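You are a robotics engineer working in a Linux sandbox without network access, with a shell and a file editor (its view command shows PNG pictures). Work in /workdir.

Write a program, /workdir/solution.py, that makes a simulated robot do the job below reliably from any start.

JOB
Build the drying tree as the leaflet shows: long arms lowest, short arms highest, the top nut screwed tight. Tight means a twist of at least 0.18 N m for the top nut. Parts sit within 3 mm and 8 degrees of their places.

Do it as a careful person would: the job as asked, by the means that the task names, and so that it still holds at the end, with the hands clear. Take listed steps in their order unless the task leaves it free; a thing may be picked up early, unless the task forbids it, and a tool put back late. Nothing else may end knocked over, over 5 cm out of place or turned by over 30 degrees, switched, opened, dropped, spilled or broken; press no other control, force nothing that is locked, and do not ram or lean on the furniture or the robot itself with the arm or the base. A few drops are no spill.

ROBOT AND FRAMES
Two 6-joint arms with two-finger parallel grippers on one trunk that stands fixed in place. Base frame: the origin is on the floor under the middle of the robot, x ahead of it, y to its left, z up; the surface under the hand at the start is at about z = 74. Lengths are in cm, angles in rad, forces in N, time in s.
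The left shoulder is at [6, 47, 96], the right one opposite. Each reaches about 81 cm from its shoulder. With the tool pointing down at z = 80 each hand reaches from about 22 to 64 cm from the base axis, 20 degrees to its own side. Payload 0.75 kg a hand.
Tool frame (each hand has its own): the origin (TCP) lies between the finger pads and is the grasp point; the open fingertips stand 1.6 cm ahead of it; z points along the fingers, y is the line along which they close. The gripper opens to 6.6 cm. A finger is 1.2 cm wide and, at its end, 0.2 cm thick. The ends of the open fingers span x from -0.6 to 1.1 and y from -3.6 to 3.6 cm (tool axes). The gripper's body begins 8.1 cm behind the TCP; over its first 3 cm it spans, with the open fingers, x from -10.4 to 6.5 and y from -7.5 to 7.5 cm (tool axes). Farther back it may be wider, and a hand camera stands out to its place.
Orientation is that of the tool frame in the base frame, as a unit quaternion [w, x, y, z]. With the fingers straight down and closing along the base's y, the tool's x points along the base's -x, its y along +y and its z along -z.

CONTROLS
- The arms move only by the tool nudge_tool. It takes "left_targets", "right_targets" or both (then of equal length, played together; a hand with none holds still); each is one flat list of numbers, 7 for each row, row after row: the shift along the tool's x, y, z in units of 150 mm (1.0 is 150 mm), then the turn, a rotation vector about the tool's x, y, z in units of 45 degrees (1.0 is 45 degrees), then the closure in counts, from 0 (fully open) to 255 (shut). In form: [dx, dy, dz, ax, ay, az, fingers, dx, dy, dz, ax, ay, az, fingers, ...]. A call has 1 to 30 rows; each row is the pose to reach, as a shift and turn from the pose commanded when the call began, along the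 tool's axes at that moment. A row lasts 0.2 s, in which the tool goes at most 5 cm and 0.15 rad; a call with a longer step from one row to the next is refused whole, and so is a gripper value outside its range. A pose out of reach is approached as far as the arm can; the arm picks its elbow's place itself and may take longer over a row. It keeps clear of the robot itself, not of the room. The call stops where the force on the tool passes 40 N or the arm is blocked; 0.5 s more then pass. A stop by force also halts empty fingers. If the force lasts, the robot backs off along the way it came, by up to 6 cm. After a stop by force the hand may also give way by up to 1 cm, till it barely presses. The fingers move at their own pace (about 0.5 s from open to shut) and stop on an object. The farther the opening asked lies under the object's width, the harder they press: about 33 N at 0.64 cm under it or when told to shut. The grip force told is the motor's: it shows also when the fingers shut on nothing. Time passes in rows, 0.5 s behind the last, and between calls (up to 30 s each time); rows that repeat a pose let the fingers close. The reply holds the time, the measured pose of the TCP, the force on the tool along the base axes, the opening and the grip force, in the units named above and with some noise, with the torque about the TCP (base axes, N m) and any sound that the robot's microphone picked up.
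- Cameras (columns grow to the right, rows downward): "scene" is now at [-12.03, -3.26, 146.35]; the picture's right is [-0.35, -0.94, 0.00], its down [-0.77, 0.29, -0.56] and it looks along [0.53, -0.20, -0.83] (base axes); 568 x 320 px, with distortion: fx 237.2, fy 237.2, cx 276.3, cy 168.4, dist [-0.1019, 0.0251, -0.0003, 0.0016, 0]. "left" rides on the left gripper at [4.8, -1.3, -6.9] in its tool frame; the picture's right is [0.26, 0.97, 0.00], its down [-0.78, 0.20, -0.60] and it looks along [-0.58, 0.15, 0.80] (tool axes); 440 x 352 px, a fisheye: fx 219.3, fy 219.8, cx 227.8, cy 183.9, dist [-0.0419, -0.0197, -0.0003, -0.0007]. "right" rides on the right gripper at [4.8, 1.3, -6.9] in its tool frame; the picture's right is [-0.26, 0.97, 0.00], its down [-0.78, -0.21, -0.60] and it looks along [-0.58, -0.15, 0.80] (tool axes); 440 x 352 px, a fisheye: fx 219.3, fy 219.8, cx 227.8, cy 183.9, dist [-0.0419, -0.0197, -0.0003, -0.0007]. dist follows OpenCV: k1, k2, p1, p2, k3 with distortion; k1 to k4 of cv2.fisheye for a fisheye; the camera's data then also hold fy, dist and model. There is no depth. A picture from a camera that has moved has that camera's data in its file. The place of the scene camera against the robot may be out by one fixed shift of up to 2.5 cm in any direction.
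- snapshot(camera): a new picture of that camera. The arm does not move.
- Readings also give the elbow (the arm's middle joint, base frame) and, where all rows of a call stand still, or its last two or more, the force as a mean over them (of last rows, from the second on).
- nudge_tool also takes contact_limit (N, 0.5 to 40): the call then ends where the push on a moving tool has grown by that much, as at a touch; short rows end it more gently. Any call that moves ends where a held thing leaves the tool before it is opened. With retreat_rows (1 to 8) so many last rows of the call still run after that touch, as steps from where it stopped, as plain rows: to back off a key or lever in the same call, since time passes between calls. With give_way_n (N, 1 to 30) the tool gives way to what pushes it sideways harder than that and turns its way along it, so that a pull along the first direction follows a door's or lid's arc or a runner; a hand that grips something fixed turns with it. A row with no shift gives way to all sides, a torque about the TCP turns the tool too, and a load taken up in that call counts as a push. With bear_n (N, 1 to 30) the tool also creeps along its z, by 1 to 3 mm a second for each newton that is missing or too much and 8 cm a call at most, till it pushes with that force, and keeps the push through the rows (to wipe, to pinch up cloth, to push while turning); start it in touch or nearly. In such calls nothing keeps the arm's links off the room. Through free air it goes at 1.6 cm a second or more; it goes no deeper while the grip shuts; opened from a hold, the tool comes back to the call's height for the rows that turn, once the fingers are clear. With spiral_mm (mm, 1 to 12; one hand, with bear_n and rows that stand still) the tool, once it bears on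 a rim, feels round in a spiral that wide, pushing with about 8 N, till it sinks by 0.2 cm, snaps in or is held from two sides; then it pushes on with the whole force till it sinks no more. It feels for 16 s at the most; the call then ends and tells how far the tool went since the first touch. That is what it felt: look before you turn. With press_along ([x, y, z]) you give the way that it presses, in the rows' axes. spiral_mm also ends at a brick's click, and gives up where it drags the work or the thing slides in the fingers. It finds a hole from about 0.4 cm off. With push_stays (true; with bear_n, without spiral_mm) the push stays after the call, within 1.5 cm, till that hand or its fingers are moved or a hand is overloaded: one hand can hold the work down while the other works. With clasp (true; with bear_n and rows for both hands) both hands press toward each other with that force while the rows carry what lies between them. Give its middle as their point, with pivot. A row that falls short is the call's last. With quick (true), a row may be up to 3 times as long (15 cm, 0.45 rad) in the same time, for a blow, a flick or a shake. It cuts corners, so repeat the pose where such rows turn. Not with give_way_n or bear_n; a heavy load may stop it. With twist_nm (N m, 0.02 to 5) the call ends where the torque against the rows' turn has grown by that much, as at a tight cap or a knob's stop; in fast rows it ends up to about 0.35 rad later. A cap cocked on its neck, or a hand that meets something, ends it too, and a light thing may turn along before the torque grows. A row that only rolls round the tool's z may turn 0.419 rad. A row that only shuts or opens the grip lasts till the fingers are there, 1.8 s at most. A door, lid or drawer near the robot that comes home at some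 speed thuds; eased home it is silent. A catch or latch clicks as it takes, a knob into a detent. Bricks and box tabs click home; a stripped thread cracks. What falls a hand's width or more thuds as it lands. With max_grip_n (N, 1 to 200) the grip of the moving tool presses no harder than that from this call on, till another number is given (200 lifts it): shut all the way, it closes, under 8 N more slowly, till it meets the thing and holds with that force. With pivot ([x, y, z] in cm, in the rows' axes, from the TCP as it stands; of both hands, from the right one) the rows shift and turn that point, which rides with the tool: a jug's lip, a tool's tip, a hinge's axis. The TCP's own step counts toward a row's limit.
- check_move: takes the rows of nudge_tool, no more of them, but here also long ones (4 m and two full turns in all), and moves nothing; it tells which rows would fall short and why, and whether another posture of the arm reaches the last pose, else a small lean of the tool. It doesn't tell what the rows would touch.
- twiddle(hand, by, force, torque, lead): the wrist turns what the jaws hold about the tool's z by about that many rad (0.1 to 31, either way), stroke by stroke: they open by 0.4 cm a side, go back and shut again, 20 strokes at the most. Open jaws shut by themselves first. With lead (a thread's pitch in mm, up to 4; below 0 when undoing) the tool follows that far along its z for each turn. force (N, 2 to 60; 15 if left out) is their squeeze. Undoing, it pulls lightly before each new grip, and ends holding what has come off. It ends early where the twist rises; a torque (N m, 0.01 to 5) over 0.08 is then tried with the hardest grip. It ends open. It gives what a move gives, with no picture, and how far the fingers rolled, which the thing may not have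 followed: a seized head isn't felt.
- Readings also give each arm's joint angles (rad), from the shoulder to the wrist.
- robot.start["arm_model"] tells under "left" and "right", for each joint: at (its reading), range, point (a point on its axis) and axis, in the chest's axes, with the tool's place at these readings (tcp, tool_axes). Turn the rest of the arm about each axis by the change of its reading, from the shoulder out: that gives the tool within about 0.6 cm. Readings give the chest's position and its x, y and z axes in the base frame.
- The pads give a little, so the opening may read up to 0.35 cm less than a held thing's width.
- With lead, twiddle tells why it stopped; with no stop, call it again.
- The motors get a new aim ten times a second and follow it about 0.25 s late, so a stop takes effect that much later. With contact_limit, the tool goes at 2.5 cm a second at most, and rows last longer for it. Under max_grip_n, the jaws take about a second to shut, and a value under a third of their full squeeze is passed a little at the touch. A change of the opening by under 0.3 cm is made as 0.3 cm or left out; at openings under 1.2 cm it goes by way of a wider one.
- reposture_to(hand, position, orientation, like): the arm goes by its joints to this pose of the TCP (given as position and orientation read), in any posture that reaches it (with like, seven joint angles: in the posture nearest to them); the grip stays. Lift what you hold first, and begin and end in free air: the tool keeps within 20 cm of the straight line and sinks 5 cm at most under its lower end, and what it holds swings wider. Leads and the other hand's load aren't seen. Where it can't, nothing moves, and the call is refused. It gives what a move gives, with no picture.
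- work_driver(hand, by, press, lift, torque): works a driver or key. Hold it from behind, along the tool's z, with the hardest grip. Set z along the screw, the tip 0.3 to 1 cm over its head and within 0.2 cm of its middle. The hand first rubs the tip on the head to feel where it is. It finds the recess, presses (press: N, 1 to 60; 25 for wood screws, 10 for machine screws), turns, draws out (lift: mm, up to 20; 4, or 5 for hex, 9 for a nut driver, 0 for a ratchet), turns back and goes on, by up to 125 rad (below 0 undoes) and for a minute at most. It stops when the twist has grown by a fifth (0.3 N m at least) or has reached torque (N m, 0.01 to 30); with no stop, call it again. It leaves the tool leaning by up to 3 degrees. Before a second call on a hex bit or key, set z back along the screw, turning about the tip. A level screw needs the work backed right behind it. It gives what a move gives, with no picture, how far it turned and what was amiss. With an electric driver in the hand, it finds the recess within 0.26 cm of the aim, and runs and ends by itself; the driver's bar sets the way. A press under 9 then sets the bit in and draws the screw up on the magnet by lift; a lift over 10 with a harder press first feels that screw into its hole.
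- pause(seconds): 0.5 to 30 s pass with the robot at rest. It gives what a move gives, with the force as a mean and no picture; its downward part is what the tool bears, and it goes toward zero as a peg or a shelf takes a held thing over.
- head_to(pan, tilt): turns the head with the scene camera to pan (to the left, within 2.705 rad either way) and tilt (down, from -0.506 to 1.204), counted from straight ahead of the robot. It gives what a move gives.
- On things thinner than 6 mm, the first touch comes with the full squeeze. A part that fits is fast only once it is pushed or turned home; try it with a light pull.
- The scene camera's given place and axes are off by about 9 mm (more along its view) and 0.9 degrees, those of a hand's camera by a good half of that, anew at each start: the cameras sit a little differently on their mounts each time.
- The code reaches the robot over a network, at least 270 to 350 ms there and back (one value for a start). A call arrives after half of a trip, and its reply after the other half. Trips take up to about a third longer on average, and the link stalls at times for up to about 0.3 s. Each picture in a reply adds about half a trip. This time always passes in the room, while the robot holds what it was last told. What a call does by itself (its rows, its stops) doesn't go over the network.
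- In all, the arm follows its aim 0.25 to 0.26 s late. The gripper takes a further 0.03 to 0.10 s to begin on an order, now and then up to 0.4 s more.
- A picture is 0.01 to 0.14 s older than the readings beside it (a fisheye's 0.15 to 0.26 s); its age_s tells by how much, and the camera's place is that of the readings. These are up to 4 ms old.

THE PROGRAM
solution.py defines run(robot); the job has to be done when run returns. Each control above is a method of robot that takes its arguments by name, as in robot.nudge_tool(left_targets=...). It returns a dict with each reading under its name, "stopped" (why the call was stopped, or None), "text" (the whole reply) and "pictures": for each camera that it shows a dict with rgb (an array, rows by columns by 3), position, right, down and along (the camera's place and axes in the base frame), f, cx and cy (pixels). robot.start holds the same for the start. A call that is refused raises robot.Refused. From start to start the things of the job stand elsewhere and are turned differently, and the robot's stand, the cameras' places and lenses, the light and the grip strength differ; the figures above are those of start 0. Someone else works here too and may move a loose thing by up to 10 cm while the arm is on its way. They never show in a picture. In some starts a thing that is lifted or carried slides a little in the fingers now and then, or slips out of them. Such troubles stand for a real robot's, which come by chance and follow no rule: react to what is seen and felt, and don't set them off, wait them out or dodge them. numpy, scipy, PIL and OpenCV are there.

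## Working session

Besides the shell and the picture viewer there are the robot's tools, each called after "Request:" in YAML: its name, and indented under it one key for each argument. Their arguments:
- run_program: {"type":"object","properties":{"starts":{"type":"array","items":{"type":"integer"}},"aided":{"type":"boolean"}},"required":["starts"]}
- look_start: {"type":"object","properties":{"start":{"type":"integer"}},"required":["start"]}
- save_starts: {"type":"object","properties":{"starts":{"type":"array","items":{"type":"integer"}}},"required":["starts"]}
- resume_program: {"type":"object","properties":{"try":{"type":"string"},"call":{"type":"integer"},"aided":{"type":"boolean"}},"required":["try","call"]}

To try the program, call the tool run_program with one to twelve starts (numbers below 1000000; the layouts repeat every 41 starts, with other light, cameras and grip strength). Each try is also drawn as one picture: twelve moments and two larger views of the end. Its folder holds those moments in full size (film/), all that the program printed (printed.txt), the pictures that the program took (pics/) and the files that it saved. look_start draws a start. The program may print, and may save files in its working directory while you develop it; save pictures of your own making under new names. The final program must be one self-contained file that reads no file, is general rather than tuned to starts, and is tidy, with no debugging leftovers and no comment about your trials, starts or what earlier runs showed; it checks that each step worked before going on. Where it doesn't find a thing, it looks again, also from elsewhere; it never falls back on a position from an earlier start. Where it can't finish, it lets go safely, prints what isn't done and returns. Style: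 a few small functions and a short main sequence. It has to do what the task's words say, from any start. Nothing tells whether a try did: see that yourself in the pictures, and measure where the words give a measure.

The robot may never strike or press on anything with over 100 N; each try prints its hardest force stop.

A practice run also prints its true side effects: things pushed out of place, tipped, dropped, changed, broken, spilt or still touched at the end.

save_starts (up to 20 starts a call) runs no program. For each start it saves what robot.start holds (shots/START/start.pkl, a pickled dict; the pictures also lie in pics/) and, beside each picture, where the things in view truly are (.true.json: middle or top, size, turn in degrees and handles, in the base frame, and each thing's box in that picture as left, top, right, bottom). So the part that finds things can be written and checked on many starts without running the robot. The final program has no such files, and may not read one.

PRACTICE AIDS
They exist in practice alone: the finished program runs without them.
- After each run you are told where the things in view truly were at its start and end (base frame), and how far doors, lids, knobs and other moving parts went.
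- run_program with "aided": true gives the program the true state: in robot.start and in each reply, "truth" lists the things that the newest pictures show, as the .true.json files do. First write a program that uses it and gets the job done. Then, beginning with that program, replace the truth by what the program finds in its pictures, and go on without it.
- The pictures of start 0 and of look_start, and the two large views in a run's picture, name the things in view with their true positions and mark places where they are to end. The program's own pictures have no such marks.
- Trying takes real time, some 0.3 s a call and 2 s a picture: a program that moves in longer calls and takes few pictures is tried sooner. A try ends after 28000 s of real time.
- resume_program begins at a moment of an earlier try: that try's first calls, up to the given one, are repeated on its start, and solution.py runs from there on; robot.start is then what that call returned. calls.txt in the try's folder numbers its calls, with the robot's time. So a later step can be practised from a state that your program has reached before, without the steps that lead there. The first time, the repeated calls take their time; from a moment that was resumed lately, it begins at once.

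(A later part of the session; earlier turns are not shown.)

```bash
cd /workdir && cat src/p5_calibrate.py src/p6_find.py
```

```text
# ------------------------------------------------------------------ calibrating the hands

OFFSET_SPREAD = np.radians([1.5, 1.5, 1.5, 3, 3, 3])


def palette(views):
    """The table's colour in some pictures, and how vivid the wood on it looks."""
    spots = layer(TABLE, np.mgrid[26:62, -55:55].reshape(2, -1).T)
    seen = np.vstack([pick_out(v.rgb, v.project(spots))[pick_out(v.clear, v.project(spots)) > 0.99] for v in views])
    white = np.median(seen[seen.mean(1) > 0.5 * np.percentile(seen.mean(1), 80)], axis=0)
    red, green, blue = np.log((seen + 8) / (white + 8)).T
    wood = (red - blue > 0.3) & (red > green) & (red > -0.3)
    return white, np.median(np.r_[(red - blue)[wood] / 0.6, 1])


def true_mount(views):
    """Where the camera sits on its gripper, from the dark outlines that the fingers leave in every picture."""
    view = views[0]
    shade = np.percentile([v.rgb.mean(2) for v in views], 70, axis=0)
    patches, _ = ndimage.label(ndimage.binary_opening(shade > 0.55 * view.hand.white.mean(), iterations=2))
    room = ndimage.binary_fill_holes(patches == np.bincount(patches[patches > 0]).argmax())
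    depth = np.where(room, ndimage.distance_transform_edt(room) - 0.5, 0.5 - ndimage.distance_transform_edt(~room))
    tips = np.vstack([outline[14:46] for outline in view.fingers()])

    def misses(x):
        pixels = view.project(tips, view.hand.stated_mount @ unscrew(x))
        return np.r_[ndimage.map_coordinates(depth, pixels.T[::-1], order=1, mode="nearest"), x[3:] * 120]

    x = least_squares(misses, np.zeros(6), loss="soft_l1", f_scale=3).x
    return view.hand.stated_mount @ unscrew(least_squares(misses, x, loss="soft_l1", f_scale=0.5).x)


def landmarks(view):
    """The round parts that a picture shows whole: kind, and middle in the camera's frame."""
    for kind, size in (("foot", 16), ("dish", 14.2), ("hub", 6)):
        mask = cv2.morphologyEx(np.uint8((view.colours[SHAPES[kind].colour] > 127) * view.clear), cv2.MORPH_OPEN, np.ones((3, 3)))
        for outline in cv2.findContours(mask, cv2.RETR_EXTERNAL, cv2.CHAIN_APPROX_NONE)[0]:
            whole = pick_out(cv2.erode(view.clear, np.ones((3, 3))), outline[:, 0]).mean() > 0.9
            flat = np.float32(view.onto(outline[:, 0].astype(float), TABLE + 1)[:, :2])
            middle, sides, _ = cv2.minAreaRect(flat)
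            if (whole and len(outline) > 40 and 0.8 * size < min(sides) < 1.25 * size and max(sides) < 1.7 * size
                    and cv2.contourArea(flat) > 0.65 * np.prod(sides) and length(np.r_[middle] - view.eye[:2]) < 42):
                yield kind, carry(inverse(view.T), [*middle, TABLE + 1])


def rough_offsets(hands, views):
    """Finds the joints' offsets with which all pictures put the landmarks in the same places."""
    sightings = [(view, *landmark) for view in views for landmark in landmarks(view)]

    def places(x):
        for hand, offset in zip(hands, x.reshape(2, 6) * OFFSET_SPREAD):
            hand.offset = offset
        for view in views:
            view.place()
        rays = np.array([view.T[:3, :3] @ point for view, _, point in sightings])
        return np.array([view.eye + ray * (TABLE + 1 - view.eye[2]) / ray[2] for (view, *_), ray in zip(sightings, rays)])

    if len(sightings) < 8:
        raise Trouble("too few parts are in view to calibrate the cameras")
    kinds, x = np.array([kind for _, kind, _ in sightings]), np.zeros(12)
    for gate in (5, 3, 1.5):
        near = cdist(places(x), places(x)) < np.where(kinds == "hub", gate, 3 * gate)
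        first, second = np.nonzero(np.triu(near & (kinds == kinds[:, None]), 1))
        x = least_squares(lambda x: np.r_[(lambda p: p[first] - p[second])(places(x)).ravel(), 0.3 * x], x,
                          loss="cauchy", f_scale=gate / 4).x
    places(x)


def calibrate(hands, parts, views, doubt, others=()):
    """Fits all parts and views at once, the views tied together by their hand's offsets, and corrects those."""
    effect = np.zeros((len(views), 6, 2, 6))
    for k, view in enumerate(views):
        view.place()
        effect[k, :, hands.index(view.hand)] = jacobian(view.hand.side, view.read + view.hand.offset, view.hand.mount)
    effect, spread = effect.reshape(-1, 12), np.diag(np.tile(OFFSET_SPREAD * doubt, 2) ** 2)
    together = effect @ spread @ effect.T + block_diag(*[VIEW_LEEWAY] * len(views))
    moved = fit(parts, views, [resting_leeway(part) for part in parts], [together], [*parts, *others])
    for hand, change in zip(hands, (spread @ effect.T @ np.linalg.solve(together, moved)).reshape(2, 6)):
        hand.offset = hand.offset + change


def resting_leeway(part):
    """Whatever lies on the table itself is level and at a known height."""
    corners = carry(part.T, part.shape.points)
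    if abs(corners[:, 2].min() - TABLE) < 0.15 and abs(part.T[2, :3]).max() > 0.9995:
        return leeway((1, 1, 0.01), (0.002, 0.002, 0.2))
    return leeway(0.5, 0.1)


# ------------------------------------------------------------------ finding the parts on the table

CELL, CORNER = 0.4, np.array([16.0, -78.0])
SPOTS = np.moveaxis(np.indices((190, 391)), 0, -1) * CELL + CORNER


def votes(views, known, heights, test):
    """For each spot at each height, the share of the pictures in which it passes a test."""
    yes, asked = np.zeros((2, len(heights), *SPOTS.shape[:2]))
    for view in views:
        mask, near = view.without(known).clear * (view.colours["black"] < 127), length(SPOTS - view.eye[:2]) < 42
        for k, height in enumerate(heights):
            spots = layer(TABLE + height, SPOTS[near])
            pixels = view.project(spots)
            weight = pick_out(mask, pixels) * np.minimum(1, (30 / length(spots - view.eye)) ** 2)
            seen, passed = weight > 0, np.zeros(len(spots))
            passed[seen] = test(view, spots[seen], pixels[seen])
            yes[k][near] += weight * passed
            asked[k][near] += weight
    return yes / (asked + 0.4)


def coloured(*colours):
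    return lambda view, spots, pixels: sum(view.shows(colour, pixels) for colour in colours)


def flanked(way, view, spots, pixels):
    """The test for the axis of a post that points some way: it is pale, with an edge on either side."""
    side = view.project(spots + 1.3 * unit(np.cross(way, spots - view.eye))) - pixels
    step = [length(pick_out(view.rgb, pixels + out + 1.7 * unit(out)) - pick_out(view.rgb, pixels + out - 1.7 * unit(out)))
            for out in (side, -side)]
    return np.sqrt(ramp(step[0], 4, 22) * ramp(step[1], 4, 22)) * view.shows("pale", pixels)


def peaks(share, size, least):
    smooth = ndimage.gaussian_filter(share, size / CELL)
    top = (smooth == ndimage.maximum_filter(smooth, int(3 / CELL))) & (smooth > least)
    return SPOTS[top][np.argsort(-smooth[top])]


def bars(share, heights):
    """The straight runs, longest first, in a volume of votes: their two ends."""
    level, *cell = np.nonzero(share > 0.62)
    points, chance = np.c_[SPOTS[tuple(cell)], TABLE + heights[level]], np.random.default_rng(0)

    def run(start, way):
        along = (points - start) @ way
        near = np.flatnonzero(length(points - start - along[:, None] * way) < 0.6)
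        near = near[np.argsort(along[near])]
        return max(np.split(near, np.flatnonzero(np.diff(along[near]) > 1.0) + 1), key=len)

    while len(points) > 30:
        pairs = points[chance.integers(len(points), size=(1500, 2))]
        pairs = pairs[abs(length(pairs[:, 1] - pairs[:, 0]) - 10) < 6][:150]
        best = max((run(a, unit(b - a)) for a, b in pairs), key=len, default=[])
        if len(best) < 30:
            return
        for _ in range(2):
            middle = points[best].mean(0)
            way = np.linalg.svd(points[best] - middle, full_matrices=False)[2][0]
            best = run(middle, way)
        along = (points - middle) @ way
        first, last = along[best].min(), along[best].max()
        yield middle + first * way, middle + last * way
        points = points[length(points - middle - along.clip(first, last)[:, None] * way) > 1.1]


def best_views(place, views, count):
    seen = [view for view in views if pick_out(view.clear, view.project(place + UP * [[0], [1], [-1]])).any()]
    return sorted(seen, key=lambda view: length(view.eye - place))[:count]


@cache
def core_of(kind):
    """Points along the middle of an arm's bar, peg and tip."""
    long = SHAPES[kind].high[0, 0]
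    return np.array([(x, 0, 0.6) for x in np.arange(-0.3, long - 0.2, 0.3)] + [(0, 0, -z) for z in np.arange(0.3, 1.6, 0.15)]
                    + [(long - 0.46, 0, z) for z in (1.45, 1.6, 1.75)])


def filled(arms, views):
    """For each arm, how much of its core is wood in the pictures; seeing the table there, or being under it, counts against it."""
    cores = [carry(arm.T, core_of(arm.kind)) for arm in arms]
    points = np.vstack(cores)
    wood, table = np.zeros((2, len(points)))
    for view in views:
        pixels = view.project(points)
        weight = pick_out(view.clear, pixels) * np.minimum(1, (30 / length(points - view.eye)) ** 2)
        wood += weight * view.shows("wood", pixels)
        table += weight * (view.shows("pale", pixels) + view.shows("dark", pixels) - view.shows("black", pixels)).clip(0, 1)
    score = ((wood - 3 * table) / (wood + table + 0.5)).clip(-1.5) - 2 * ramp(points[:, 2], TABLE, TABLE - 0.5)
    return np.add.reduceat(score, np.cumsum([0, *map(len, cores[:-1])]))


def arms_along(middle, way, views):
    """The likeliest ways in which an arm lies along a line."""
    side, found = unit(np.cross(UP, way)), []
    for kind, flip, roll in itertools.product(ARMS, (0, np.pi), np.arange(8) * np.pi / 4):
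        T = pose(middle, np.c_[way, side, np.cross(way, side)]) @ spin(2, flip) @ spin(0, roll)
        arms = [Part(kind, T @ pose((slide - SHAPES[kind].middle[0], 0, -0.6))) for slide in np.arange(-11, 12) * 0.3]
        if arms[11].skin[:, 2].min() > TABLE - 0.9:
            found.append(max(zip(filled(arms, views), arms), key=lambda pair: pair[0]))
    return [arm for _, arm in sorted(found, key=lambda pair: -pair[0])]


def likeliest(guesses, views, known):
    """Fits each guess; gives the one that the pictures bear out best, if they do."""
    def merit(guess, reaches, view_leeway):
        its_views = [copy(view) for view in views]
        fit([guess], its_views, [resting_leeway(guess)], view_leeway, known, reaches)
        good, seen = support(guess, its_views, known)
        wood = filled([guess], its_views)[0] if "arm" in guess.kind else 0
        guess.share = good / max(seen, 150) * ("arm" not in guess.kind or wood > 0.72 * len(core_of(guess.kind)))
        return good - 0.45 * seen + 25 * wood

    if guesses:
        views = best_views(guesses[0].middle, views, 8)
        guesses = sorted(guesses, key=lambda guess: -merit(guess, (6, 3), []))[:3]
        best = max(guesses, key=lambda guess: merit(guess, (3, 2, 1.5), [VIEW_LEEWAY / 3] * len(views)))
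        if best.share > 0.45 and Bulk(known).distance(carry(best.T, best.shape.inner)).min() > -0.1:
            return best


def upright_parts(kinds, views, known, free):
    """The parts of these kinds, all of one colour, that stand on a free part of the table, the surest first."""
    shape, found = SHAPES[kinds[0]], []
    if "post" in kinds[0]:
        seeds = peaks(free * votes(views, known, (1.5, 4, 6.5), partial(flanked, UP)).mean(0), 0.2, 0.3)[:10]
    else:
        seeds = peaks(free * votes(views, known, [shape.high[0, -1] / 2], coloured(shape.colour))[0], 0.55 * shape.high[0, 0], 0.35)[:8]
    for seed in seeds:
        guesses = [Part(kind, pose((*seed, TABLE), yaw * UP)) for kind in kinds for yaw in np.arange(max(shape.turns, 1)) * np.pi / 8]
        found += filter(None, [likeliest(guesses, views, known + found)])
    return sorted(found, key=lambda part: -part.share)


def lying_arms(views, known):
    """The arms along the runs of wood in the pictures; an arm's ends are sought anew till its bar stays where it is."""
    heights = np.arange(0.3, 5.4, 0.5)
    for first, last in bars(votes(views, known, heights, coloured("wood")), heights):
        near = [copy(view) for view in best_views((first + last) / 2, views, 9)]
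        for arm in arms_along((first + last) / 2, unit(last - first), near)[:1]:
            fit([arm], near, [leeway(0.5, 0.1)], [VIEW_LEEWAY / 3] * len(near), known, (7, 4, 2.5))
            for count in (5, 3, 3, 3):
                before = arm
                arm = likeliest(arms_along(carry(arm.T, (arm.shape.middle[0], 0, 0.6)), arm.T[:3, 0], near)[:count], views, known)
                if arm is None or arm.kind == before.kind and abs(arm.skin - before.skin).max() < 0.25:
                    break
            yield from filter(None, [arm])


def missing(parts):
    return Counter(ORDER) - Counter(part.kind for part in parts)


def find_parts(views, known, free=True, groups=("foot", "dish", "hub", "nut", "post", "arm", "arm")):
    """Adds to the known parts those of the missing ones that the pictures show."""
    for group in groups:
        kinds = [kind for kind in SHAPES if group in kind]
        if set(kinds) & set(missing(known)):
            for part in lying_arms(views, known) if group == "arm" else upright_parts(kinds, views, known, free):
                if part.kind in missing(known):
                    known.append(part)
                if not set(kinds) & set(missing(known)):
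                    break


def obstacles(views, parts):
    """The racks, and the tall things at the back of the table, each as its top and a map of the distance to it."""
    def patches(colour, height, size, region):
        share = ndimage.gaussian_filter(votes(views, parts, [height], coloured(colour))[0], size / 20)
        return ndimage.binary_opening((share > 0.58) & region, np.ones((size, size)))

    x, y = np.moveaxis(SPOTS, -1, 0)
    rails, racks = patches("rack", 1.4, 2, (20 < x) & (x < 60) & (abs(y) < 64)), np.zeros(x.shape, np.uint8)
    groups, count = ndimage.label(ndimage.binary_dilation(rails, np.ones((27, 7))))
    for group in range(1, count + 1):
        cv2.fillConvexPoly(racks, cv2.convexHull(np.argwhere(rails & (groups == group))[:, ::-1]), 1)
    tall = patches("foreign", 0, 9, x > 60) | patches("mesh", 0, 23, x > 58) | (x > 84)
    return [(TABLE + top, CELL * ndimage.distance_transform_edt(cells == 0)) for top, cells in ((2.0, racks), (30, tall))]


def unexplained(views, known):
    """Spots at and near which the pictures show wood or green plastic that is no known part."""
    share = ndimage.maximum_filter(votes(views, known, (0.8, 2.4), coloured("wood", "green")).max(0), int(4 / CELL))
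    spots = SPOTS[::5, ::5][share[::5, ::5] > 0.6]
    return layer(TABLE + 2, spots[(20 < spots[:, 0]) & (abs(spots[:, 1]) < 66)])
```

```bash
cd /workdir && cat src/p7_scene.py src/p8a_grips.py
```

```text
# ------------------------------------------------------------------ keeping clear of things

PLATE_EDGE, PLATE_TOP = 19.0, 83.5  # the plate that carries the arms
NOTHING = np.zeros((0, 4))
BLANKET = (TABLE + 13, np.zeros(SPOTS.shape[:2]))  # covers parts whose place is not known
HIGH = TABLE + 18  # the tool passes over every loose part at this height
BASES = np.array(beads([6], (-47, 47), (86, 93), 10.5))


class Scene:
    """The hands and all that is known of the table: the parts, and other things as (top, distance map)."""

    def __init__(self, robot):
        self.robot = robot
        self.hands = [Hand(robot, "left"), Hand(robot, "right")]
        self.hands[0].fellow, self.hands[1].fellow = self.hands[::-1]
        self.parts, self.tree = [], []
        self.planned = []  # the finished tree; while the foot is not at its site, also the way there
        self.tries = Counter()
        self.things = [(TABLE + 30, (66 - SPOTS[..., 0]).clip(0))]
        self.chance = np.random.default_rng(0)

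    @property
    def loose(self):
        """The parts that lie about."""
        return [part for part in self.parts if part not in self.tree + [hand.held for hand in self.hands]]

    @property
    def free(self):
        """The map of the spots that are not in or next to a tall thing."""
        return self.things[-1][1] > 1.5

    @property
    def holder(self):
        return next((hand for hand in self.hands if hand.held), None)

    def imagined(self, parts=(), without=(), things=()):
        """The scene as it would be with some more parts and things, and without some parts."""
        scene = copy(self)
        scene.parts, scene.things = [part for part in self.parts if part not in without] + [*parts], self.things + [*things]
        return scene

    def look(self, hand):
        """A picture from a hand's camera; what the hand holds is masked out, but shows in the picture's `inside`."""
        view = View(self.robot.snapshot(camera=hand.side)["pictures"][hand.side], hand, hand.fellow.balls())
        if hand.held:
            view, inside = view.without([hand.held]), view.riding()
            view.inside = inside
        return view


class Space:
    """Where one arm may go while the other stands still, or is as given; at first as the hand is now."""

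    def __init__(self, scene, hand, ignore=(), other=None):
        self.scene, self.hand = scene, hand
        self.bulk = Bulk([part for part in scene.parts if part is not hand.held and part not in ignore])
        self.other = hand.fellow.balls() if other is None else other
        self.width, self.load = hand.width, carry(hand.hold, hand.held.shape.skin) if hand.held else NOTHING[:, :3]

    def fitted(self, width, load=NOTHING[:, :3]):
        """The same space for a hand with its jaws at some width and some points between them."""
        space = copy(self)
        space.width, space.load = min(width, OPEN), load
        return space

    def gaps(self, balls, table=True):
        points, cell = balls[:, :3], np.clip(((balls[:, :2] - CORNER) / CELL).round().astype(int), 0, np.array(SPOTS.shape[:2]) - 1)
        gaps = [points[:, 2] - TABLE * table, self.bulk.distance(points), np.maximum(points[:, 0] - PLATE_EDGE, points[:, 2] - PLATE_TOP)]
        gaps += [np.hypot(distance[tuple(cell.T)], (points[:, 2] - top).clip(0)) for top, distance in self.scene.things]
        if len(self.other):
            gaps.append((cdist(points, self.other[:, :3]) - self.other[:, 3]).min(1))
        return np.minimum.reduce(gaps) - balls[:, 3]

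    def clearance(self, q):
        """How near the arm, or its load, comes to anything; far below zero if the posture is out of reach."""
        if self.hand.room(q) < -0.03:
            return -9.0
        balls = self.hand.balls(q, self.width)
        load = layer(0.1, carry(tool_at(self.hand.side, q), self.load))
        outer, own = np.r_[balls[:-14], load], np.r_[balls[-9:], BASES]
        itself = (cdist(outer[:, :3], own[:, :3]) - own[:, 3] - outer[:, 3:]).min()
        return min(self.gaps(np.r_[balls[:-3], load]).min(), itself)

    def advance(self, start, end, margin):
        """How far the straight way from one posture to another keeps the margin, as a share of it."""
        far, safe, done = abs(end - start) @ [70, 70, 50, 28, 38, 20] + 1e-9, 0.0, 0.0
        while safe < far:
            spare = self.clearance(start + (end - start) * done / far) - margin
            if spare < 0:
                break
            safe, done = done, min(done + max(1.5 * spare, 0.8), far)
        return safe / far

    def route(self, goal, margin):
        """Postures that lead to the goal, a long way high up; the margin is given up only where there is no other way."""
        long = length(gap(self.hand.tool, tool_at(self.hand.side, goal))[:2]) > 13
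        first, last = (self.way_out(q, margin, long) for q in (self.hand.read.clip(JOINT_LOW, JOINT_HIGH) + self.hand.offset, goal))
        if self.clearance(first[-1]) < 0.1:
            first = self.least_bad_way_out(first[-1])
        for share in (1, 0.7, 0.4):
            its_margin = min(share * margin, *(self.clearance(end[-1]) - 0.05 for end in (first, last)))
            if its_margin > 0 and (middle := self.search(first[-1], last[-1], its_margin)):
                return first[1:] + self.shortened(middle, its_margin) + last[-2::-1]
        raise NoWay(f"no free way for the {self.hand.side} hand")

    def way_out(self, q, margin, climb):
        """From a posture that is low or near something, a straight move to one that is not."""
        tight, T = self.clearance(q), tool_at(self.hand.side, q)
        ways = (UP, unit(UP - T[:3, 2]), -T[:3, 2], *np.eye(3)[:2], *-np.eye(3)[:2])
        steps = [way * (HIGH - T[2, 3]) / way[2] for way in ways if climb and way[2] > 0.5 and T[2, 3] < HIGH - 2]
        for step in steps + [far * way for far in (2, 4, 7) for way in ways if tight < margin + 0.6 * climb]:
            end = joints_for(self.hand.side, pose(step) @ T)
            if self.clearance(end) > margin * (1 + 0.3 * climb) and self.advance(q, end, min(tight, 1) - 0.15) == 1:
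                return [q, end]
        return [q]

    def least_bad_way_out(self, q):
        """From a posture that seems to touch something, the straight move that frees it best."""
        T = tool_at(self.hand.side, q)
        ends = [joints_for(self.hand.side, pose(far * unit(UP - lean * T[:3, 2] + aside)) @ T)
                for far in (4, 8) for lean in (0, 3) for aside in (0, *np.eye(3)[:2], *-np.eye(3)[:2])]
        ends += [end + self.scene.chance.normal(0, (0.03, 0.06, 0.06, 0.1, 0.1, 0.2)) for end in ends * 4]
        return [q, max(map(self.hand.reachable, ends),
                       key=lambda end: sum(min(self.clearance(between), 0.5) for between in np.linspace(q, end, 9)))]

    def search(self, start, goal, margin):
        """A free way between two postures: straight, over things, or by two trees of random steps that grow together."""
        def grow(tree, aim):
            path = min(tree, key=lambda path: length(path[-1] - aim))
            share = self.advance(path[-1], aim, margin)
            if share == 1 or share * length(aim - path[-1]) > 0.08:
                tree.append(path + [aim if share == 1 else path[-1] + 0.8 * share * (aim - path[-1])])
                return tree[-1][-1]

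        for lift in np.outer((0, 0.1, 0.2, 0.35, 0.5), np.eye(6)[1]):
            path = [start, start - lift, goal - lift, goal]
            if all(self.advance(a, b, margin) == 1 for a, b in zip(path, path[1:])):
                return path
        chance, side, trees, new = self.scene.chance, self.hand.side, [[[start]], [[goal]]], goal
        for turn in range(500):
            tree = trees[turn % 2]
            if new is not None and grow(tree, new) is new:
                return trees[0][-1] + trees[1][-1][-2::-1]
            place = chance.uniform((20, -65, 90), (55, 10, 125)) * MIRROR[side].diagonal()[:3]
            aims = (joints_for(side, looking(place, chance.uniform(-3, 3), *chance.normal(0, 0.6, 2))),
                    tree[chance.integers(len(tree))][-1] + chance.normal(0, (0.3, 0.3, 0.3, 0.6, 0.5, 0.8)))
            new = grow(tree, aims[chance.integers(2)])

    def shortened(self, path, margin):
        for skip in range(len(path) - 1, 1, -1):
            for k in range(len(path) - skip):
                if self.advance(path[k], path[k + skip], margin) == 1:
                    return self.shortened(path[:k + 1] + path[k + skip:], margin)
        return path[1:]


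def travel(scene, hand, goal, margin=2.0):
    for posture in Space(scene, hand).route(goal, margin):
        hand.follow([posture])


def park(scene, hand):
    """Takes a hand out to its own side."""
    mirror = MIRROR[hand.side]
    for height in (100, 108):
        q = joints_for(hand.side, mirror @ looking((32, -60, height), -0.4) @ mirror)
        if abs(q - hand.q).max() < 0.1:
            return
        if Space(scene, hand).clearance(q) > 2:
            return travel(scene, hand, q)


# ------------------------------------------------------------------ choosing where to look from

GAZE = spin(1, 0.3)  # turns the tool so that the picture's free middle points along z


def insight(view, T, spots, bulk):
    """What a picture from the camera pose T tells of each spot: a 3 x 3 information matrix."""
    sight = spots - T[:3, 3]
    seen = pick_out(view.clear, view.project(spots, T)) * ~bulk.hides(spots, T[:3, 3], 0).any(1)
    way = unit(sight)
    return (seen * np.minimum(1, (22 / length(sight)) ** 2))[:, None, None] * (np.eye(3) - way[:, None] * way[..., None])


def facing(scene, hand, spots, distances, rises=(0.7, 1.5)):
    """Random tool poses from which the camera looks at one of the spots."""
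    chance = scene.chance
    for _ in range(6000):
        gaze = looking(spots[chance.integers(len(spots))], chance.uniform(-np.pi, np.pi), np.pi / 2 - chance.uniform(*rises))
        yield gaze @ pose((0, 0, -chance.uniform(*distances))) @ spin(2, chance.normal(0, 0.5)) @ GAZE @ pose(-hand.mount[:3, 3])


def viewpoints(scene, hand, spots, count, poses, known, margin, apart):
    """Those postures for some tool poses from which the camera adds most to what known pictures tell of the spots."""
    space, choices = Space(scene, hand), []
    blank = known[0] if hand.held and known else hand.blank
    for T in poses:
        q = joints_for(hand.side, T)
        eye = T @ hand.mount
        if hand.room(q) > 0.08 and eye[0, 3] > PLATE_EDGE and space.clearance(q) > margin:
            sight = insight(blank, eye, spots, space.bulk)
            way = unit(spots - eye[:3, 3])
            along = np.einsum("sk,bk->sb", way, space.other[:, :3] - eye[:3, 3]).clip(0, length(spots - eye[:3, 3])[:, None])
            blocked = (length(eye[:3, 3] + along[..., None] * way[:, None] - space.other[:, :3]) < space.other[:, 3] + 0.5).any(1)
            choices.append((q, sight * ~blocked[:, None, None], eye[:3, 3]))
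            if len(choices) >= 120 + 30 * count:
                break
    told, chosen = sum((insight(view, view.T, spots, space.bulk) for view in known), 0.15 * np.eye(3)), []
    while choices and len(chosen) < count:
        q, sight, eye = max(choices, key=lambda choice: np.log(np.linalg.det(told + choice[1])).mean())
        told, chosen = told + sight, chosen + [q]
        choices = [choice for choice in choices if length(choice[2] - eye) > apart]
    return chosen


def look_over(scene, hand, spots, count, poses=None, known=(), margin=3.0, apart=10.0):
    """Pictures of some spots from several sides."""
    poses = poses or facing(scene, hand, spots, (24, 32))
    postures, views = viewpoints(scene, hand, spots, count, poses, known, margin, apart), []
    while postures:
        with suppress(NoWay):
            travel(scene, hand, postures.pop(np.argmin([abs(q - hand.q).max() for q in postures])), 0.7 * margin)
            views.append(scene.look(hand))
    return views


def look_round(scene, spots, count, known=()):
    """Pictures of some spots on the table, from high up; each hand takes its own side and the middle."""
    views = []
    for hand in scene.hands:
        hand.jaws(OPEN)
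        park(scene, hand)
    for hand in scene.hands:
        own = spots[carry(MIRROR[hand.side], spots)[:, 1] < 20]
        if len(own) > 0.2 * len(spots):
            views += look_over(scene.imagined(things=[BLANKET]), hand, own, count, known=[*known, *views])
            park(scene, hand)
    return views


# ------------------------------------------------------------------ keeping track of the parts

WHOLE_TABLE = layer(TABLE + 1.5, np.mgrid[22:76:4, -66:67:4].reshape(2, -1).T)


def survey(scene):
    """Calibrates the hands and finds all parts and obstacles; what is unclear is looked at again."""
    hands, parts, views = scene.hands, scene.parts, look_round(scene, WHOLE_TABLE, 13)
    for hand in hands:
        own = [view for view in views if view.hand is hand]
        hand.white, hand.vivid = palette(own)
        hand.mount = true_mount(own)
    rough_offsets(hands, views)
    find_parts(views, parts, groups=("foot", "dish", "hub"))
    calibrate(hands, parts, views, 0.5)
    for _ in range(3):
        parts[:] = [part for part in parts if "arm" not in part.kind]
        spots = unexplained(views, parts)
        views += look_round(scene, np.r_[spots[spots[:, 0] < 68], WHOLE_TABLE[::3]], 6, views)
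        calibrate(hands, parts, views, 0.2)
        scene.things = obstacles(views, parts)
        find_parts(views, parts, scene.free)
        if not missing(parts):
            break
    calibrate(hands, parts, views, 0.2)
    scene.things = obstacles(views, parts)


def find_tree(scene, views):
    """Corrects the pose of the tree, which may have been pushed."""
    tree, about = scene.tree, scene.tree[0].T[:3, 3]
    guesses = [nudged(np.eye(4), about, np.r_[found.T[:2, 3] - about[:2], 0, turn * UP])
               for found in upright_parts([tree[:2][-1].kind], views, scene.loose, scene.free)[:1] for turn in np.arange(-4, 4) * np.pi / 16]
    best = refit(tree, best_views(about, views, 5), tied(tree, about, leeway((1, 1, 0.2), (0.01, 0.01, 0.2))), scene.parts,
                 guesses=guesses, view_leeway=VIEW_LEEWAY)
    for part, found in zip(tree, best.parts if best.share > 0.4 else ()):
        part.T = found.T


def look_again(scene, place=None):
    """Looks round a place, then over the whole table: forgets the loose parts that have gone and finds the missing ones."""
    near = [] if place is None else [(WHOLE_TABLE[length(WHOLE_TABLE[:, :2] - place[:2]) < 15], 5)]
    for spots, count in [*near, (WHOLE_TABLE, 13)]:
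        views = look_round(scene, spots, count) if len(spots) else []
        shown = [part for part in scene.loose if views and cdist(spots, [part.middle]).min() < 10]
        if shown:
            calibrate(scene.hands, shown, views, 0.02, scene.tree)
        if scene.tree and len(best_views(scene.tree[0].middle, views, 3)) == 3:
            find_tree(scene, views)
        for part in shown:
            good, seen = support(part, best_views(part.middle, views, 6), scene.parts)
            if good < 0.4 * seen - 10:
                scene.parts.remove(part)
        find_parts(views, scene.parts, scene.free)
        if views and not missing(scene.parts):
            break


# ------------------------------------------------------------------ ways to hold a part

PAD = np.array([0.4, 0, 1.0])  # the middle between the pads, in the tool's frame
SPARE = 1.6  # how much wider than a part the jaws open to take it

# For each round part: height of the pads, width there, directions, and whether it is fitted by this seat.
SEATS = {"foot": [(2.2, 2.6, 16, True)], "dish": [(1.3, 3.6, 16, True)], "hub": [(1.15, 5.9, 8, True)],
         "post": [(8.9, 1.2, 4, True), (2.0, 2.6, 16, False), (5.5, 2.6, 16, False)],
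         "top post": [(8.7, 1.2, 4, True), (2.0, 2.6, 16, False), (5.5, 2.6, 16, False)],
         "nut": [(2.55, 3.3, 16, False), (0.9, 2.3, 16, False)]}


class Grip:
    """A part's pose in the tool's frame, its width there, and whether it can be fitted when held so."""

    def __init__(self, hold, width, fits):
        self.hold, self.width, self.fits = hold, width, fits


def seats(kind):
    """Where the pads may lie: a frame along whose y they close, the width, the tool's tilts, and if it is for fitting."""
    slight, every = np.arange(-4, 5) * 0.2, np.arange(-15, 17) * np.pi / 16
    if "arm" in kind:
        long = SHAPES[kind].high[0, 0]
        yield pose((0.5, 0, 0.85)), 1.2, slight, True
        for along, roll, flip in itertools.product((3, 5.5, long - 6.5, long - 3.2), range(4), (0, np.pi)):
            yield pose((along, 0, 0.6)) @ spin(0, roll * np.pi / 2) @ pose((0, 0, 0.25), (0, 0, flip)), 1.2, slight, False
    for height, width, count, fits in SEATS.get(kind, ()):
        for frame in (pose((0, 0, height), (0, 0, 2 * np.pi * k / count)) for k in range(count)):
            yield frame, width, every, fits
            if kind == "hub":  # by its near end, for a longer reach
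                yield frame @ pose((-0.9, 0, 0.1)), width, [-0.8, -0.95], False
            if kind == "nut" and width > 3:  # to be screwed on, its axis must be the tool's
                yield frame @ pose((-PAD[0], 0, -0.25)), width, [0], True


@cache
def grips(kind):
    found = []
    for frame, width, tilts, fits in seats(kind):
        gripper = gripper_balls(width)
        gripper = np.r_[gripper, gripper * [1, -1, 1, 1]][np.tile(gripper[:, 2] < 0, 2)]
        for tilt in tilts:
            hold = inverse(frame @ DOWN @ spin(1, tilt) @ pose(-PAD))
            if (Bulk([Part(kind, hold)]).distance(gripper[:, :3]) - gripper[:, 3]).min() > -0.15:
                found.append(Grip(hold, width, fits and abs(tilt) < 0.81))
    return found


def backed(T, far):
    """A tool pose drawn back along its fingers."""
    return T @ pose((0, 0, -far))


def strain(space, poses, margins, room=0.0):
    """How awkward it is to be at some tool poses in turn: leaning, near a joint's limit or near things."""
    total = 0.0
    for T, margin in zip(poses, margins):
        q = joints_for(space.hand.side, T)
        if space.hand.room(q) < room or (spare := space.clearance(q) - margin) < 0:
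            return np.inf
        total += 2 * max(0.25 - space.hand.room(q), 0) + 0.15 * max(1 - spare, 0)
    return total + 2 * (1 + poses[0][2, 2])


def pickings(scene, part):
    """The ways to pick a part up, easiest first: (strain, hand, grip)."""
    ways = []
    for hand in scene.hands:
        space = Space(scene, hand, [part], NOTHING)
        for grip in grips(part.kind):
            T = part.T @ inverse(grip.hold)
            if T[2, 2] < -0.5:
                poses = T, backed(T, 4.5), raised(T, 3)
                ways.append((strain(space.fitted(grip.width + SPARE), poses, (0.03, 0.7, 0.3)), hand, grip))
    return sorted((way for way in ways if way[0] < np.inf), key=lambda way: way[0])


def placing(space, grip, hold, goals, mouth, slack):
    """The strain of fitting a part that is held so, and the index of the goal at which it is least."""
    tools, margins = [goal @ inverse(hold) for goal in goals], np.array([0.05, 0.3, 0.8]) - slack
    return min((strain(space.fitted(grip.width + 1), (T, backed(T, 3), raised(T, mouth + 1.5)), margins, 0.08 - slack / 7), k)
               for k, T in enumerate(tools))


def room_between(hand, hold, width, taken):
    """How far a hand's gripper is from the other's, when that takes the same part with a grip."""
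    own = gripper_balls(width + 1) @ MIRROR[hand.side]
    its = gripper_balls(min(taken.width + SPARE, OPEN)) @ MIRROR[hand.side] * [1, -1, 1, 1]
    return (cdist(carry(inverse(hold), own[:, :3]), carry(inverse(taken.hold), its[:, :3])) - own[:, 3:] - its[:, 3]).min()


def meetings(scene, giver, wanted):
    """Handovers to some grips of the other hand, over the table's middle: (strain, the giver's posture, grip). Low ones are easier."""
    taker, part, chance = giver.fellow, giver.held, scene.chance
    giving, leaving, taking = Space(scene, giver, other=NOTHING), Space(scene, giver), Space(scene, taker, [part])
    for _ in range(20000):
        place, grip = chance.uniform((30, -32, 82), (58, 32, 124)), wanted[chance.integers(len(wanted))]
        T = looking(place, chance.uniform(-np.pi, np.pi), *chance.normal(0, 0.55, 2)) @ pose(-carry(grip.hold, part.shape.middle))
        G = T @ grip.hold @ inverse(giver.hold)
        if taker.room(its := joints_for(taker.side, T)) > 0.12 and giver.room(q := joints_for(giver.side, G)) > 0.12 and giving.clearance(q) > 3:
            taking.other, leaving.other = giver.balls(q), taker.balls(its, grip.width)
            total = strain(taking.fitted(grip.width + SPARE), (T, backed(T, 4.5)), (0.6, 1.0))
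            if total < np.inf and leaving.fitted(giver.width + SPARE).clearance(joints_for(giver.side, backed(G, 4))) > 1:
                yield total + 0.04 * place[2] - 0.03 * min(giving.clearance(q), 8), q, grip
```

```bash
cd /workdir && cat src/p8b_handling.py
```

```text
# ------------------------------------------------------------------ taking and passing a part

def lookalikes(part):
    """Moves after which most of a part's edges lie where they did."""
    slides = [pose((far, 0, 0)) for far in (-1.6, -0.8, 0.8, 1.6) if "arm" in part.kind]
    turns = [spin(2, k * np.pi / 8) for k in (-1, 1, 2) if part.shape.turns == 4]
    return [part.T @ move @ inverse(part.T) for move in slides + turns]


def find_near(scene, part, views, its_leeway):
    """Corrects a part's pose by some pictures from close by."""
    guesses = [nudged(np.eye(4), part.middle, step) for step in scene.chance.multivariate_normal(np.zeros(6), its_leeway, 12)]
    best = refit([part], views, its_leeway, scene.parts, lookalikes(part), guesses)
    if best.share < 0.42:
        raise Lost(part, "is not where it was seen")
    part.T = best.parts[0].T


def close_views(scene, hand, spots, first, margin):
    """A picture of some spots, with two more from a little aside."""
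    asides = [hand.tool @ pose(step) for step in scene.chance.uniform((-5, -5, -4), (5, 5, 1), (600, 3))]
    return [first] + look_over(scene, hand, spots + 0.2 * unit(first.eye - spots), 2, asides, [first], margin, apart=3)


def examine(scene, hand, part, its_leeway, thoroughly):
    """Corrects the pose of the part before a hand; gives the pictures."""
    views = [scene.look(hand)]
    find_near(scene, part, views, its_leeway)
    if thoroughly:
        views = close_views(scene, hand, part.skin, views[0], 1.8)
        find_near(scene, part, views, its_leeway)
    return views


def squared(hold, grip):
    """The pose nearest to a hold in which the part lies flat between the pads."""
    return nudged(grip.hold, PAD, screw(pose(-PAD) @ hold @ inverse(grip.hold) @ pose(PAD)) * [1, 0, 1, 0, 1, 0])


def take(scene, hand, part, grip, its_leeway):
    """Looks at a part from close by, closes the jaws on it and checks that they hold it."""
    def before(far):
        T = part.T @ inverse(grip.hold)
        if Space(scene, hand, [part]).fitted(grip.width + SPARE).clearance(joints_for(hand.side, T)) < -0.3:
            raise NoWay(f"the {part.kind} cannot be taken as it lies now")
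        return backed(T, far)

    if hand.closure:
        hand.jaws(OPEN, max_grip_n=200)
    travel(scene, hand, joints_for(hand.side, before(4.5)))
    views = examine(scene, hand, part, its_leeway, "arm" in part.kind or part.T[2, 2] < 0.9)
    if length(gap(hand.tool, before(4.5)) * [1, 1, 1, 8, 8, 8]) > 2:
        travel(scene, hand, joints_for(hand.side, before(4.5)), 1.2)
    hand.closure = 255 * max(1 - (grip.width + SPARE) / OPEN, 0)
    hand.glide(before(2.4), speed=0.6)
    find_near(scene, part, views + [scene.look(hand)], its_leeway)
    hand.glide(before(1.0), speed=0.6)
    if hand.settle(before(0) @ pose(PAD), pose(PAD)):
        hand.jaws(0)
    if abs(hand.width + 0.09 - grip.width) > min(0.1 + 0.06 * grip.width, 0.3):
        hand.jaws(grip.width + SPARE)
        hand.glide(backed(hand.tool, 4), speed=1)
        raise Lost(part, "was missed by the jaws")
    hand.held, hand.grip, hand.hold = part, grip, squared(inverse(hand.tool) @ part.T, grip)


def let_go(hand, spare=1.0):
    """Opens the jaws a little and draws back."""
    hand.held = None
    hand.relax()
    hand.jaws(hand.grip.width + spare)
    hand.glide(backed(hand.tool, 3.5), speed=0.8)


def take_from_table(scene, hand, part, grip):
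    scene.tries.update([(part, hand), (part, hand, grip)])
    park(scene, hand.fellow)
    take(scene, hand, part, grip, leeway((0.8, 0.8, 0.25), (0.02, 0.02, 0.1)))


def check_hold(scene, hand, views):
    """Measures how the part sits in the jaws, if the pictures show that."""
    part = Part(hand.held.kind, squared(hand.hold, hand.grip))
    about_pads = tied([part], PAD, leeway((0.25, 0.02, 0.25), (0, 0.15, 0)), 0.3)
    guesses = [nudged(np.eye(4), PAD, step) for step in scene.chance.normal(0, (0.5, 0, 0.5, 0, 0.25, 0), (25, 6))]
    best = refit([part], [view.inside for view in views], about_pads, (), lookalikes(part) * ("arm" in part.kind), guesses)
    hand.hold = (best.parts[0] if best.share > 0.42 else part).T
    hand.held.T = hand.tool @ hand.hold


def best_meeting(scene, giver, work):
    """The giver's posture and the other hand's grip for an easy handover after which the least work is left."""
    taker, part = giver.fellow, giver.held
    wanted = [grip for grip in grips(part.kind) if work(grip) < HOPELESS and room_between(giver, giver.hold, giver.width, grip) > 0.8]
    for _, group in itertools.groupby(sorted(wanted, key=work), lambda grip: work(grip) // HANDOVER):
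        if ways := list(itertools.islice(meetings(scene, giver, list(group)), 50)):
            return min(ways, key=lambda way: way[0] + work(way[2]) + scene.tries[part, taker, way[2]])[1:]


def hand_over(scene, giver, work):
    """Passes the held part to the other hand; tells whether it did."""
    taker, part = giver.fellow, giver.held
    for _ in range(3):
        park(scene, taker)
        check_hold(scene, giver, [scene.look(giver)])
        posture, grip = best_meeting(scene, giver, work) or (None, None)
        if grip is None:
            break
        scene.tries[part, taker, grip] += 1
        try:
            travel(scene, giver, posture)
            check_hold(scene, giver, [scene.look(giver)])
            take(scene, taker, part, grip, leeway(0.5, 0.03))
        except (Lost, NoWay):
            if not giver.held:
                raise
            continue
        let_go(giver, SPARE)
        park(scene, giver)
        return True
    return False


# ------------------------------------------------------------------ fitting a part onto another

SEARCH = [(0, 0)] * 2 + [0.1 * np.sqrt(1 + 0.7 * k) * spin(2, 2.4 * k)[:2, 0] for k in range(30)]


def places_on(base, kind):
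    """Where a part belongs on its base, in every way that it fits."""
    if "arm" in kind:
        return HOLES
    height = {"dish": 1.2, "hub": 7.5}.get(kind, 3.0 if base.kind == "foot" else 9.5)
    count = SHAPES[kind].turns or 12
    return [pose((0, 0, height), (0, 0, ("post" in kind) * np.pi / 4 + 2 * np.pi * k / count)) for k in range(count)]


def mouths_of(base, kind):
    """How high over its place a part meets each rim that it has to pass, the highest first."""
    tops = base.shape.high[::-1, -1] - places_on(base, kind)[0][2, 3]
    return [1.8] if "arm" in kind else list(tops[tops > 0.5])


def stem_at(scene, seat):
    """The parts of the tree's stem that are next to a point."""
    return [part for part in scene.tree if "arm" not in part.kind and Bulk([part]).distance(seat[None]) < 2]


def stem_views(scene, hand, seat, first):
    """Pictures of the stem round a seat."""
    spots = np.vstack([part.skin for part in stem_at(scene, seat)])
    return close_views(scene, hand, spots[(length(spots[:, :2] - seat[:2]) < 3.5) & (spots[:, 2] > seat[2] - 0.45)], first, 1.1)


def measure_stem(scene, hand, base, place, views):
    """Corrects the tree's pose by some pictures of the stem round a place."""
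    seat = (base.T @ place)[:3, 3]
    group, others = stem_at(scene, seat), [part for part in scene.parts if part is not hand.held]
    best = refit(group, views, tied(group, seat, leeway((0.6, 0.6, 0.3), (0.025, 0.025, 0.05))), others,
                 lookalikes(base) * (base.kind == "foot"))
    if best.share < 0.4:
        raise Lost(base, "is not where it was seen")
    moved = pose((best.parts[group.index(base)].T @ place)[:3, 3] - seat)
    for part in scene.tree:
        part.T = best.parts[group.index(part)].T if part in group else moved @ part.T


def line_up(scene, hand, base, place, mouth):
    """Takes the held part over its place, and measures it and, unless it is the dish and hides all, its base."""
    travel(scene, hand, joints_for(hand.side, raised(base.T @ place @ inverse(hand.hold), mouth + 1.5)))
    view = scene.look(hand)
    check_hold(scene, hand, [view])
    if hand.held.kind != "dish":
        view.clear = view.inside.without([Part(hand.held.kind, hand.hold)]).clear
        views = stem_views(scene, hand, (base.T @ place)[:3, 3], view)
        measure_stem(scene, hand, base, place, views)
        check_hold(scene, hand, views)
    travel(scene, hand, joints_for(hand.side, raised(base.T @ place @ inverse(hand.hold), mouth + 1.2)), 0.6)


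def height_over(goal, hand):
    return (inverse(goal) @ hand.held.T)[2, 3]


def peck(hand, aim):
    """Lifts the held part clear of a rim, sets it straight and lowers it onto an aim; gives where it stops, seen from there."""
    for lead in 0.013 + 0.005 * np.arange(6):
        if height_over(aim, hand) < 0.3:
            hand.dip(aim, hand.hold, -0.45, lead)
    if length(gap(hand.held.T, aim)[3:5]) > 0.045:
        hand.glide(aim @ pose((0, 0, 0.6)), hand.hold, speed=0.3)
    hand.dip(aim, hand.hold, 0.7, wiggle=0.04)
    return (inverse(aim) @ hand.held.T)[:3, 3]


def slide(hand, goal, wiggles=(0, 0.05, 0.05)):
    """Lowers the held part along the goal's axis; where it sticks, it is wiggled and pushed harder."""
    stalls = 0
    while stalls < 3 and (left := height_over(goal, hand)) > (0.08 if stalls == 0 else -0.3):
        aside = (inverse(goal) @ hand.held.T)[:2, 3] / 2
        to = goal @ pose((*aside, max(left - 0.7, -0.2 if stalls == 0 else left - 0.3)))
        aims = [hand.reachable(joints_for(hand.side, to @ spin(2, wiggles[stalls] * way) @ inverse(hand.hold)))
                for way in ((0, 1, 1, 0, -1, -1, 0, 0.5, -0.5, 0, 0) if stalls else (0, 0, 0))]
        lead = FRICTION * np.tanh((aims[-1] - hand.q) / 0.003) + hand.effort(-UP * (1 + 2.5 * stalls), hand.hold)
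        hand.play([(hand.q + aims[0]) / 2 + lead] + [aim + lead for aim in aims], pressing=True)
        stalls = stalls + 1 if left - height_over(goal, hand) < 0.1 else 0


def sinks(hand, mouth, level):
    """Urges the held part on where it has begun to drop over a rim; tells whether it gets below a level."""
    here = (inverse(mouth) @ hand.held.T)[:3, 3]
    hand.dip(mouth @ pose(here), hand.hold, 0.5, wiggle=0.04)
    if height_over(mouth, hand) > level:
        slide(hand, mouth @ pose((*here[:2], level - 0.2)), (0, 0.05, 0.11))
    return height_over(mouth, hand) < level


def thread(hand, mouth):
    """Pecks about with the held part till it drops over a rim; tells whether it did."""
    hand.glide(mouth @ pose((0, 0, 0.6)), hand.hold, speed=0.3)
    heights, level, strays = [], -0.95, 0
    if hand.held.kind == "nut":  # it drops so little that the stud's tip has to be felt first
        heights.append(peck(hand, mouth @ pose((0, 0.6, 0)))[2])
        level = heights[0] - 0.36
    for aside in SEARCH[:32 if hand.held.kind == "dish" else 14]:
        rim = np.clip(np.percentile(heights or [0.1], 75), -0.5, 0.5)
        *astray, height = peck(hand, mouth @ pose((*aside, rim)))
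        if height < -0.18 and sinks(hand, mouth, level):
            return length(gap(mouth, hand.held.T)[:2]) < 0.75
        heights.append(rim + height)
        strays += length(astray) > 0.6 or height > 0.6
        if strays > 2:
            break
    return False


def height_left(scene, part, base, place, views):
    """How high a part that was let go sits over its place, measured against the stem; and how well it is borne out there."""
    seat = (base.T @ place)[:3, 3]
    group = [part, *stem_at(scene, seat)]
    together = tied(group, seat, leeway(0.3, 0.03))
    together[:6, :6] += tied([part], seat, leeway((0.01, 0.01, 0.3), 0.03))
    trials = [Trial(group, [base.T @ place @ pose((0, 0, height)), *(other.T for other in group[1:])], views, together, scene.parts, reach)
              for height, reach in ((0, 4), (0, 9), (0.6, 9), (1.4, 9), (2.4, 9))]
    best = max(trials, key=lambda trial: trial.merit + 4 * len(views) * (trial in trials[:2]))
    part.T = best.parts[0].T
    return (inverse(best.parts[group.index(base)].T @ place) @ part.T)[2, 3], best.shares[0]


def push_home(scene, hand, base, place):
    """Slides the held part down to its place and lets go; if it sits higher then, it is taken again. Tells whether it is home."""
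    part = hand.held
    for _ in range(2):
        slide(hand, base.T @ place)
        felt = height_over(base.T @ place, hand)
        let_go(hand)
        views = [scene.look(hand)]
        seen, share = height_left(scene, part, base, place, views)
        if abs(seen) > 0.17 or share < 0.55:
            views = stem_views(scene, hand, (base.T @ place)[:3, 3], views[0])
            seen, share = height_left(scene, part, base, place, views)
        if share < 0.4 or seen < -0.5:
            raise Lost(part, "has not stayed on the tree")
        if min(seen, np.average([seen, felt], weights=[len(views), 1.5])) < 0.26:
            return True
        take(scene, hand, part, hand.grip, leeway(0.15, 0.02))
    return False


def screw_down(scene, hand, base, place):
    """Runs the nut down its thread with a light grip, stroke by stroke, and then tightens it with a firm one."""
    nut, hand.held, reach = hand.held, None, 2.3
    for _ in range(20):
        hand.jaws(0, max_grip_n=8)
        free = hand.roll(reach - hand.rolled, twist_nm=0.12)
        hand.relax()
        hand.jaws(4.3)
        hand.roll(-reach - hand.rolled)
        find_near(scene, nut, [scene.look(hand)], leeway(0.3, 0.04))
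        height = (inverse(base.T @ place) @ nut.T)[2, 3]
        over = pose(nut.T[:3, 3] + (3.3 - min(height, 0)) * UP, hand.tool[:3, :3])
        for _ in range(3):
            if length(gap(hand.tool, over)[:3]) > 0.15:
                hand.dip(over, np.eye(4), 0)
        if not free and height < 0.3 and tighten(hand):
            let_go(hand, 1.2)
            return True
    raise Trouble("the nut does not come tight")


def tighten(hand):
    """Turns the nut in small steps till the twist is well over what counts as tight; tells whether it got there."""
    hand.jaws(0, max_grip_n=200)
    twists = [0]
    while len(twists) < 70 and min(twists[-2:]) < 0.37 and hand.width > 2.9:
        hand.roll(0.015)
        twists.append(hand.twist)
    return min(twists[-2:]) >= 0.37


def put_on(scene, hand, base, place):
    """Fits the held part and tells whether that worked; if it is still in the hand, it is lifted clear again."""
    mouths, fasten = mouths_of(base, hand.held.kind), screw_down if hand.held.kind == "nut" else push_home
    line_up(scene, hand, base, place, mouths[0])
    try:
        return all(thread(hand, base.T @ place @ pose((0, 0, mouth))) for mouth in mouths) and fasten(scene, hand, base, place)
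    finally:
        if hand.held:
            hand.glide(raised(hand.held.T, mouths[0] + 1.3 - height_over(base.T @ place, hand)), hand.hold, speed=0.3)
```

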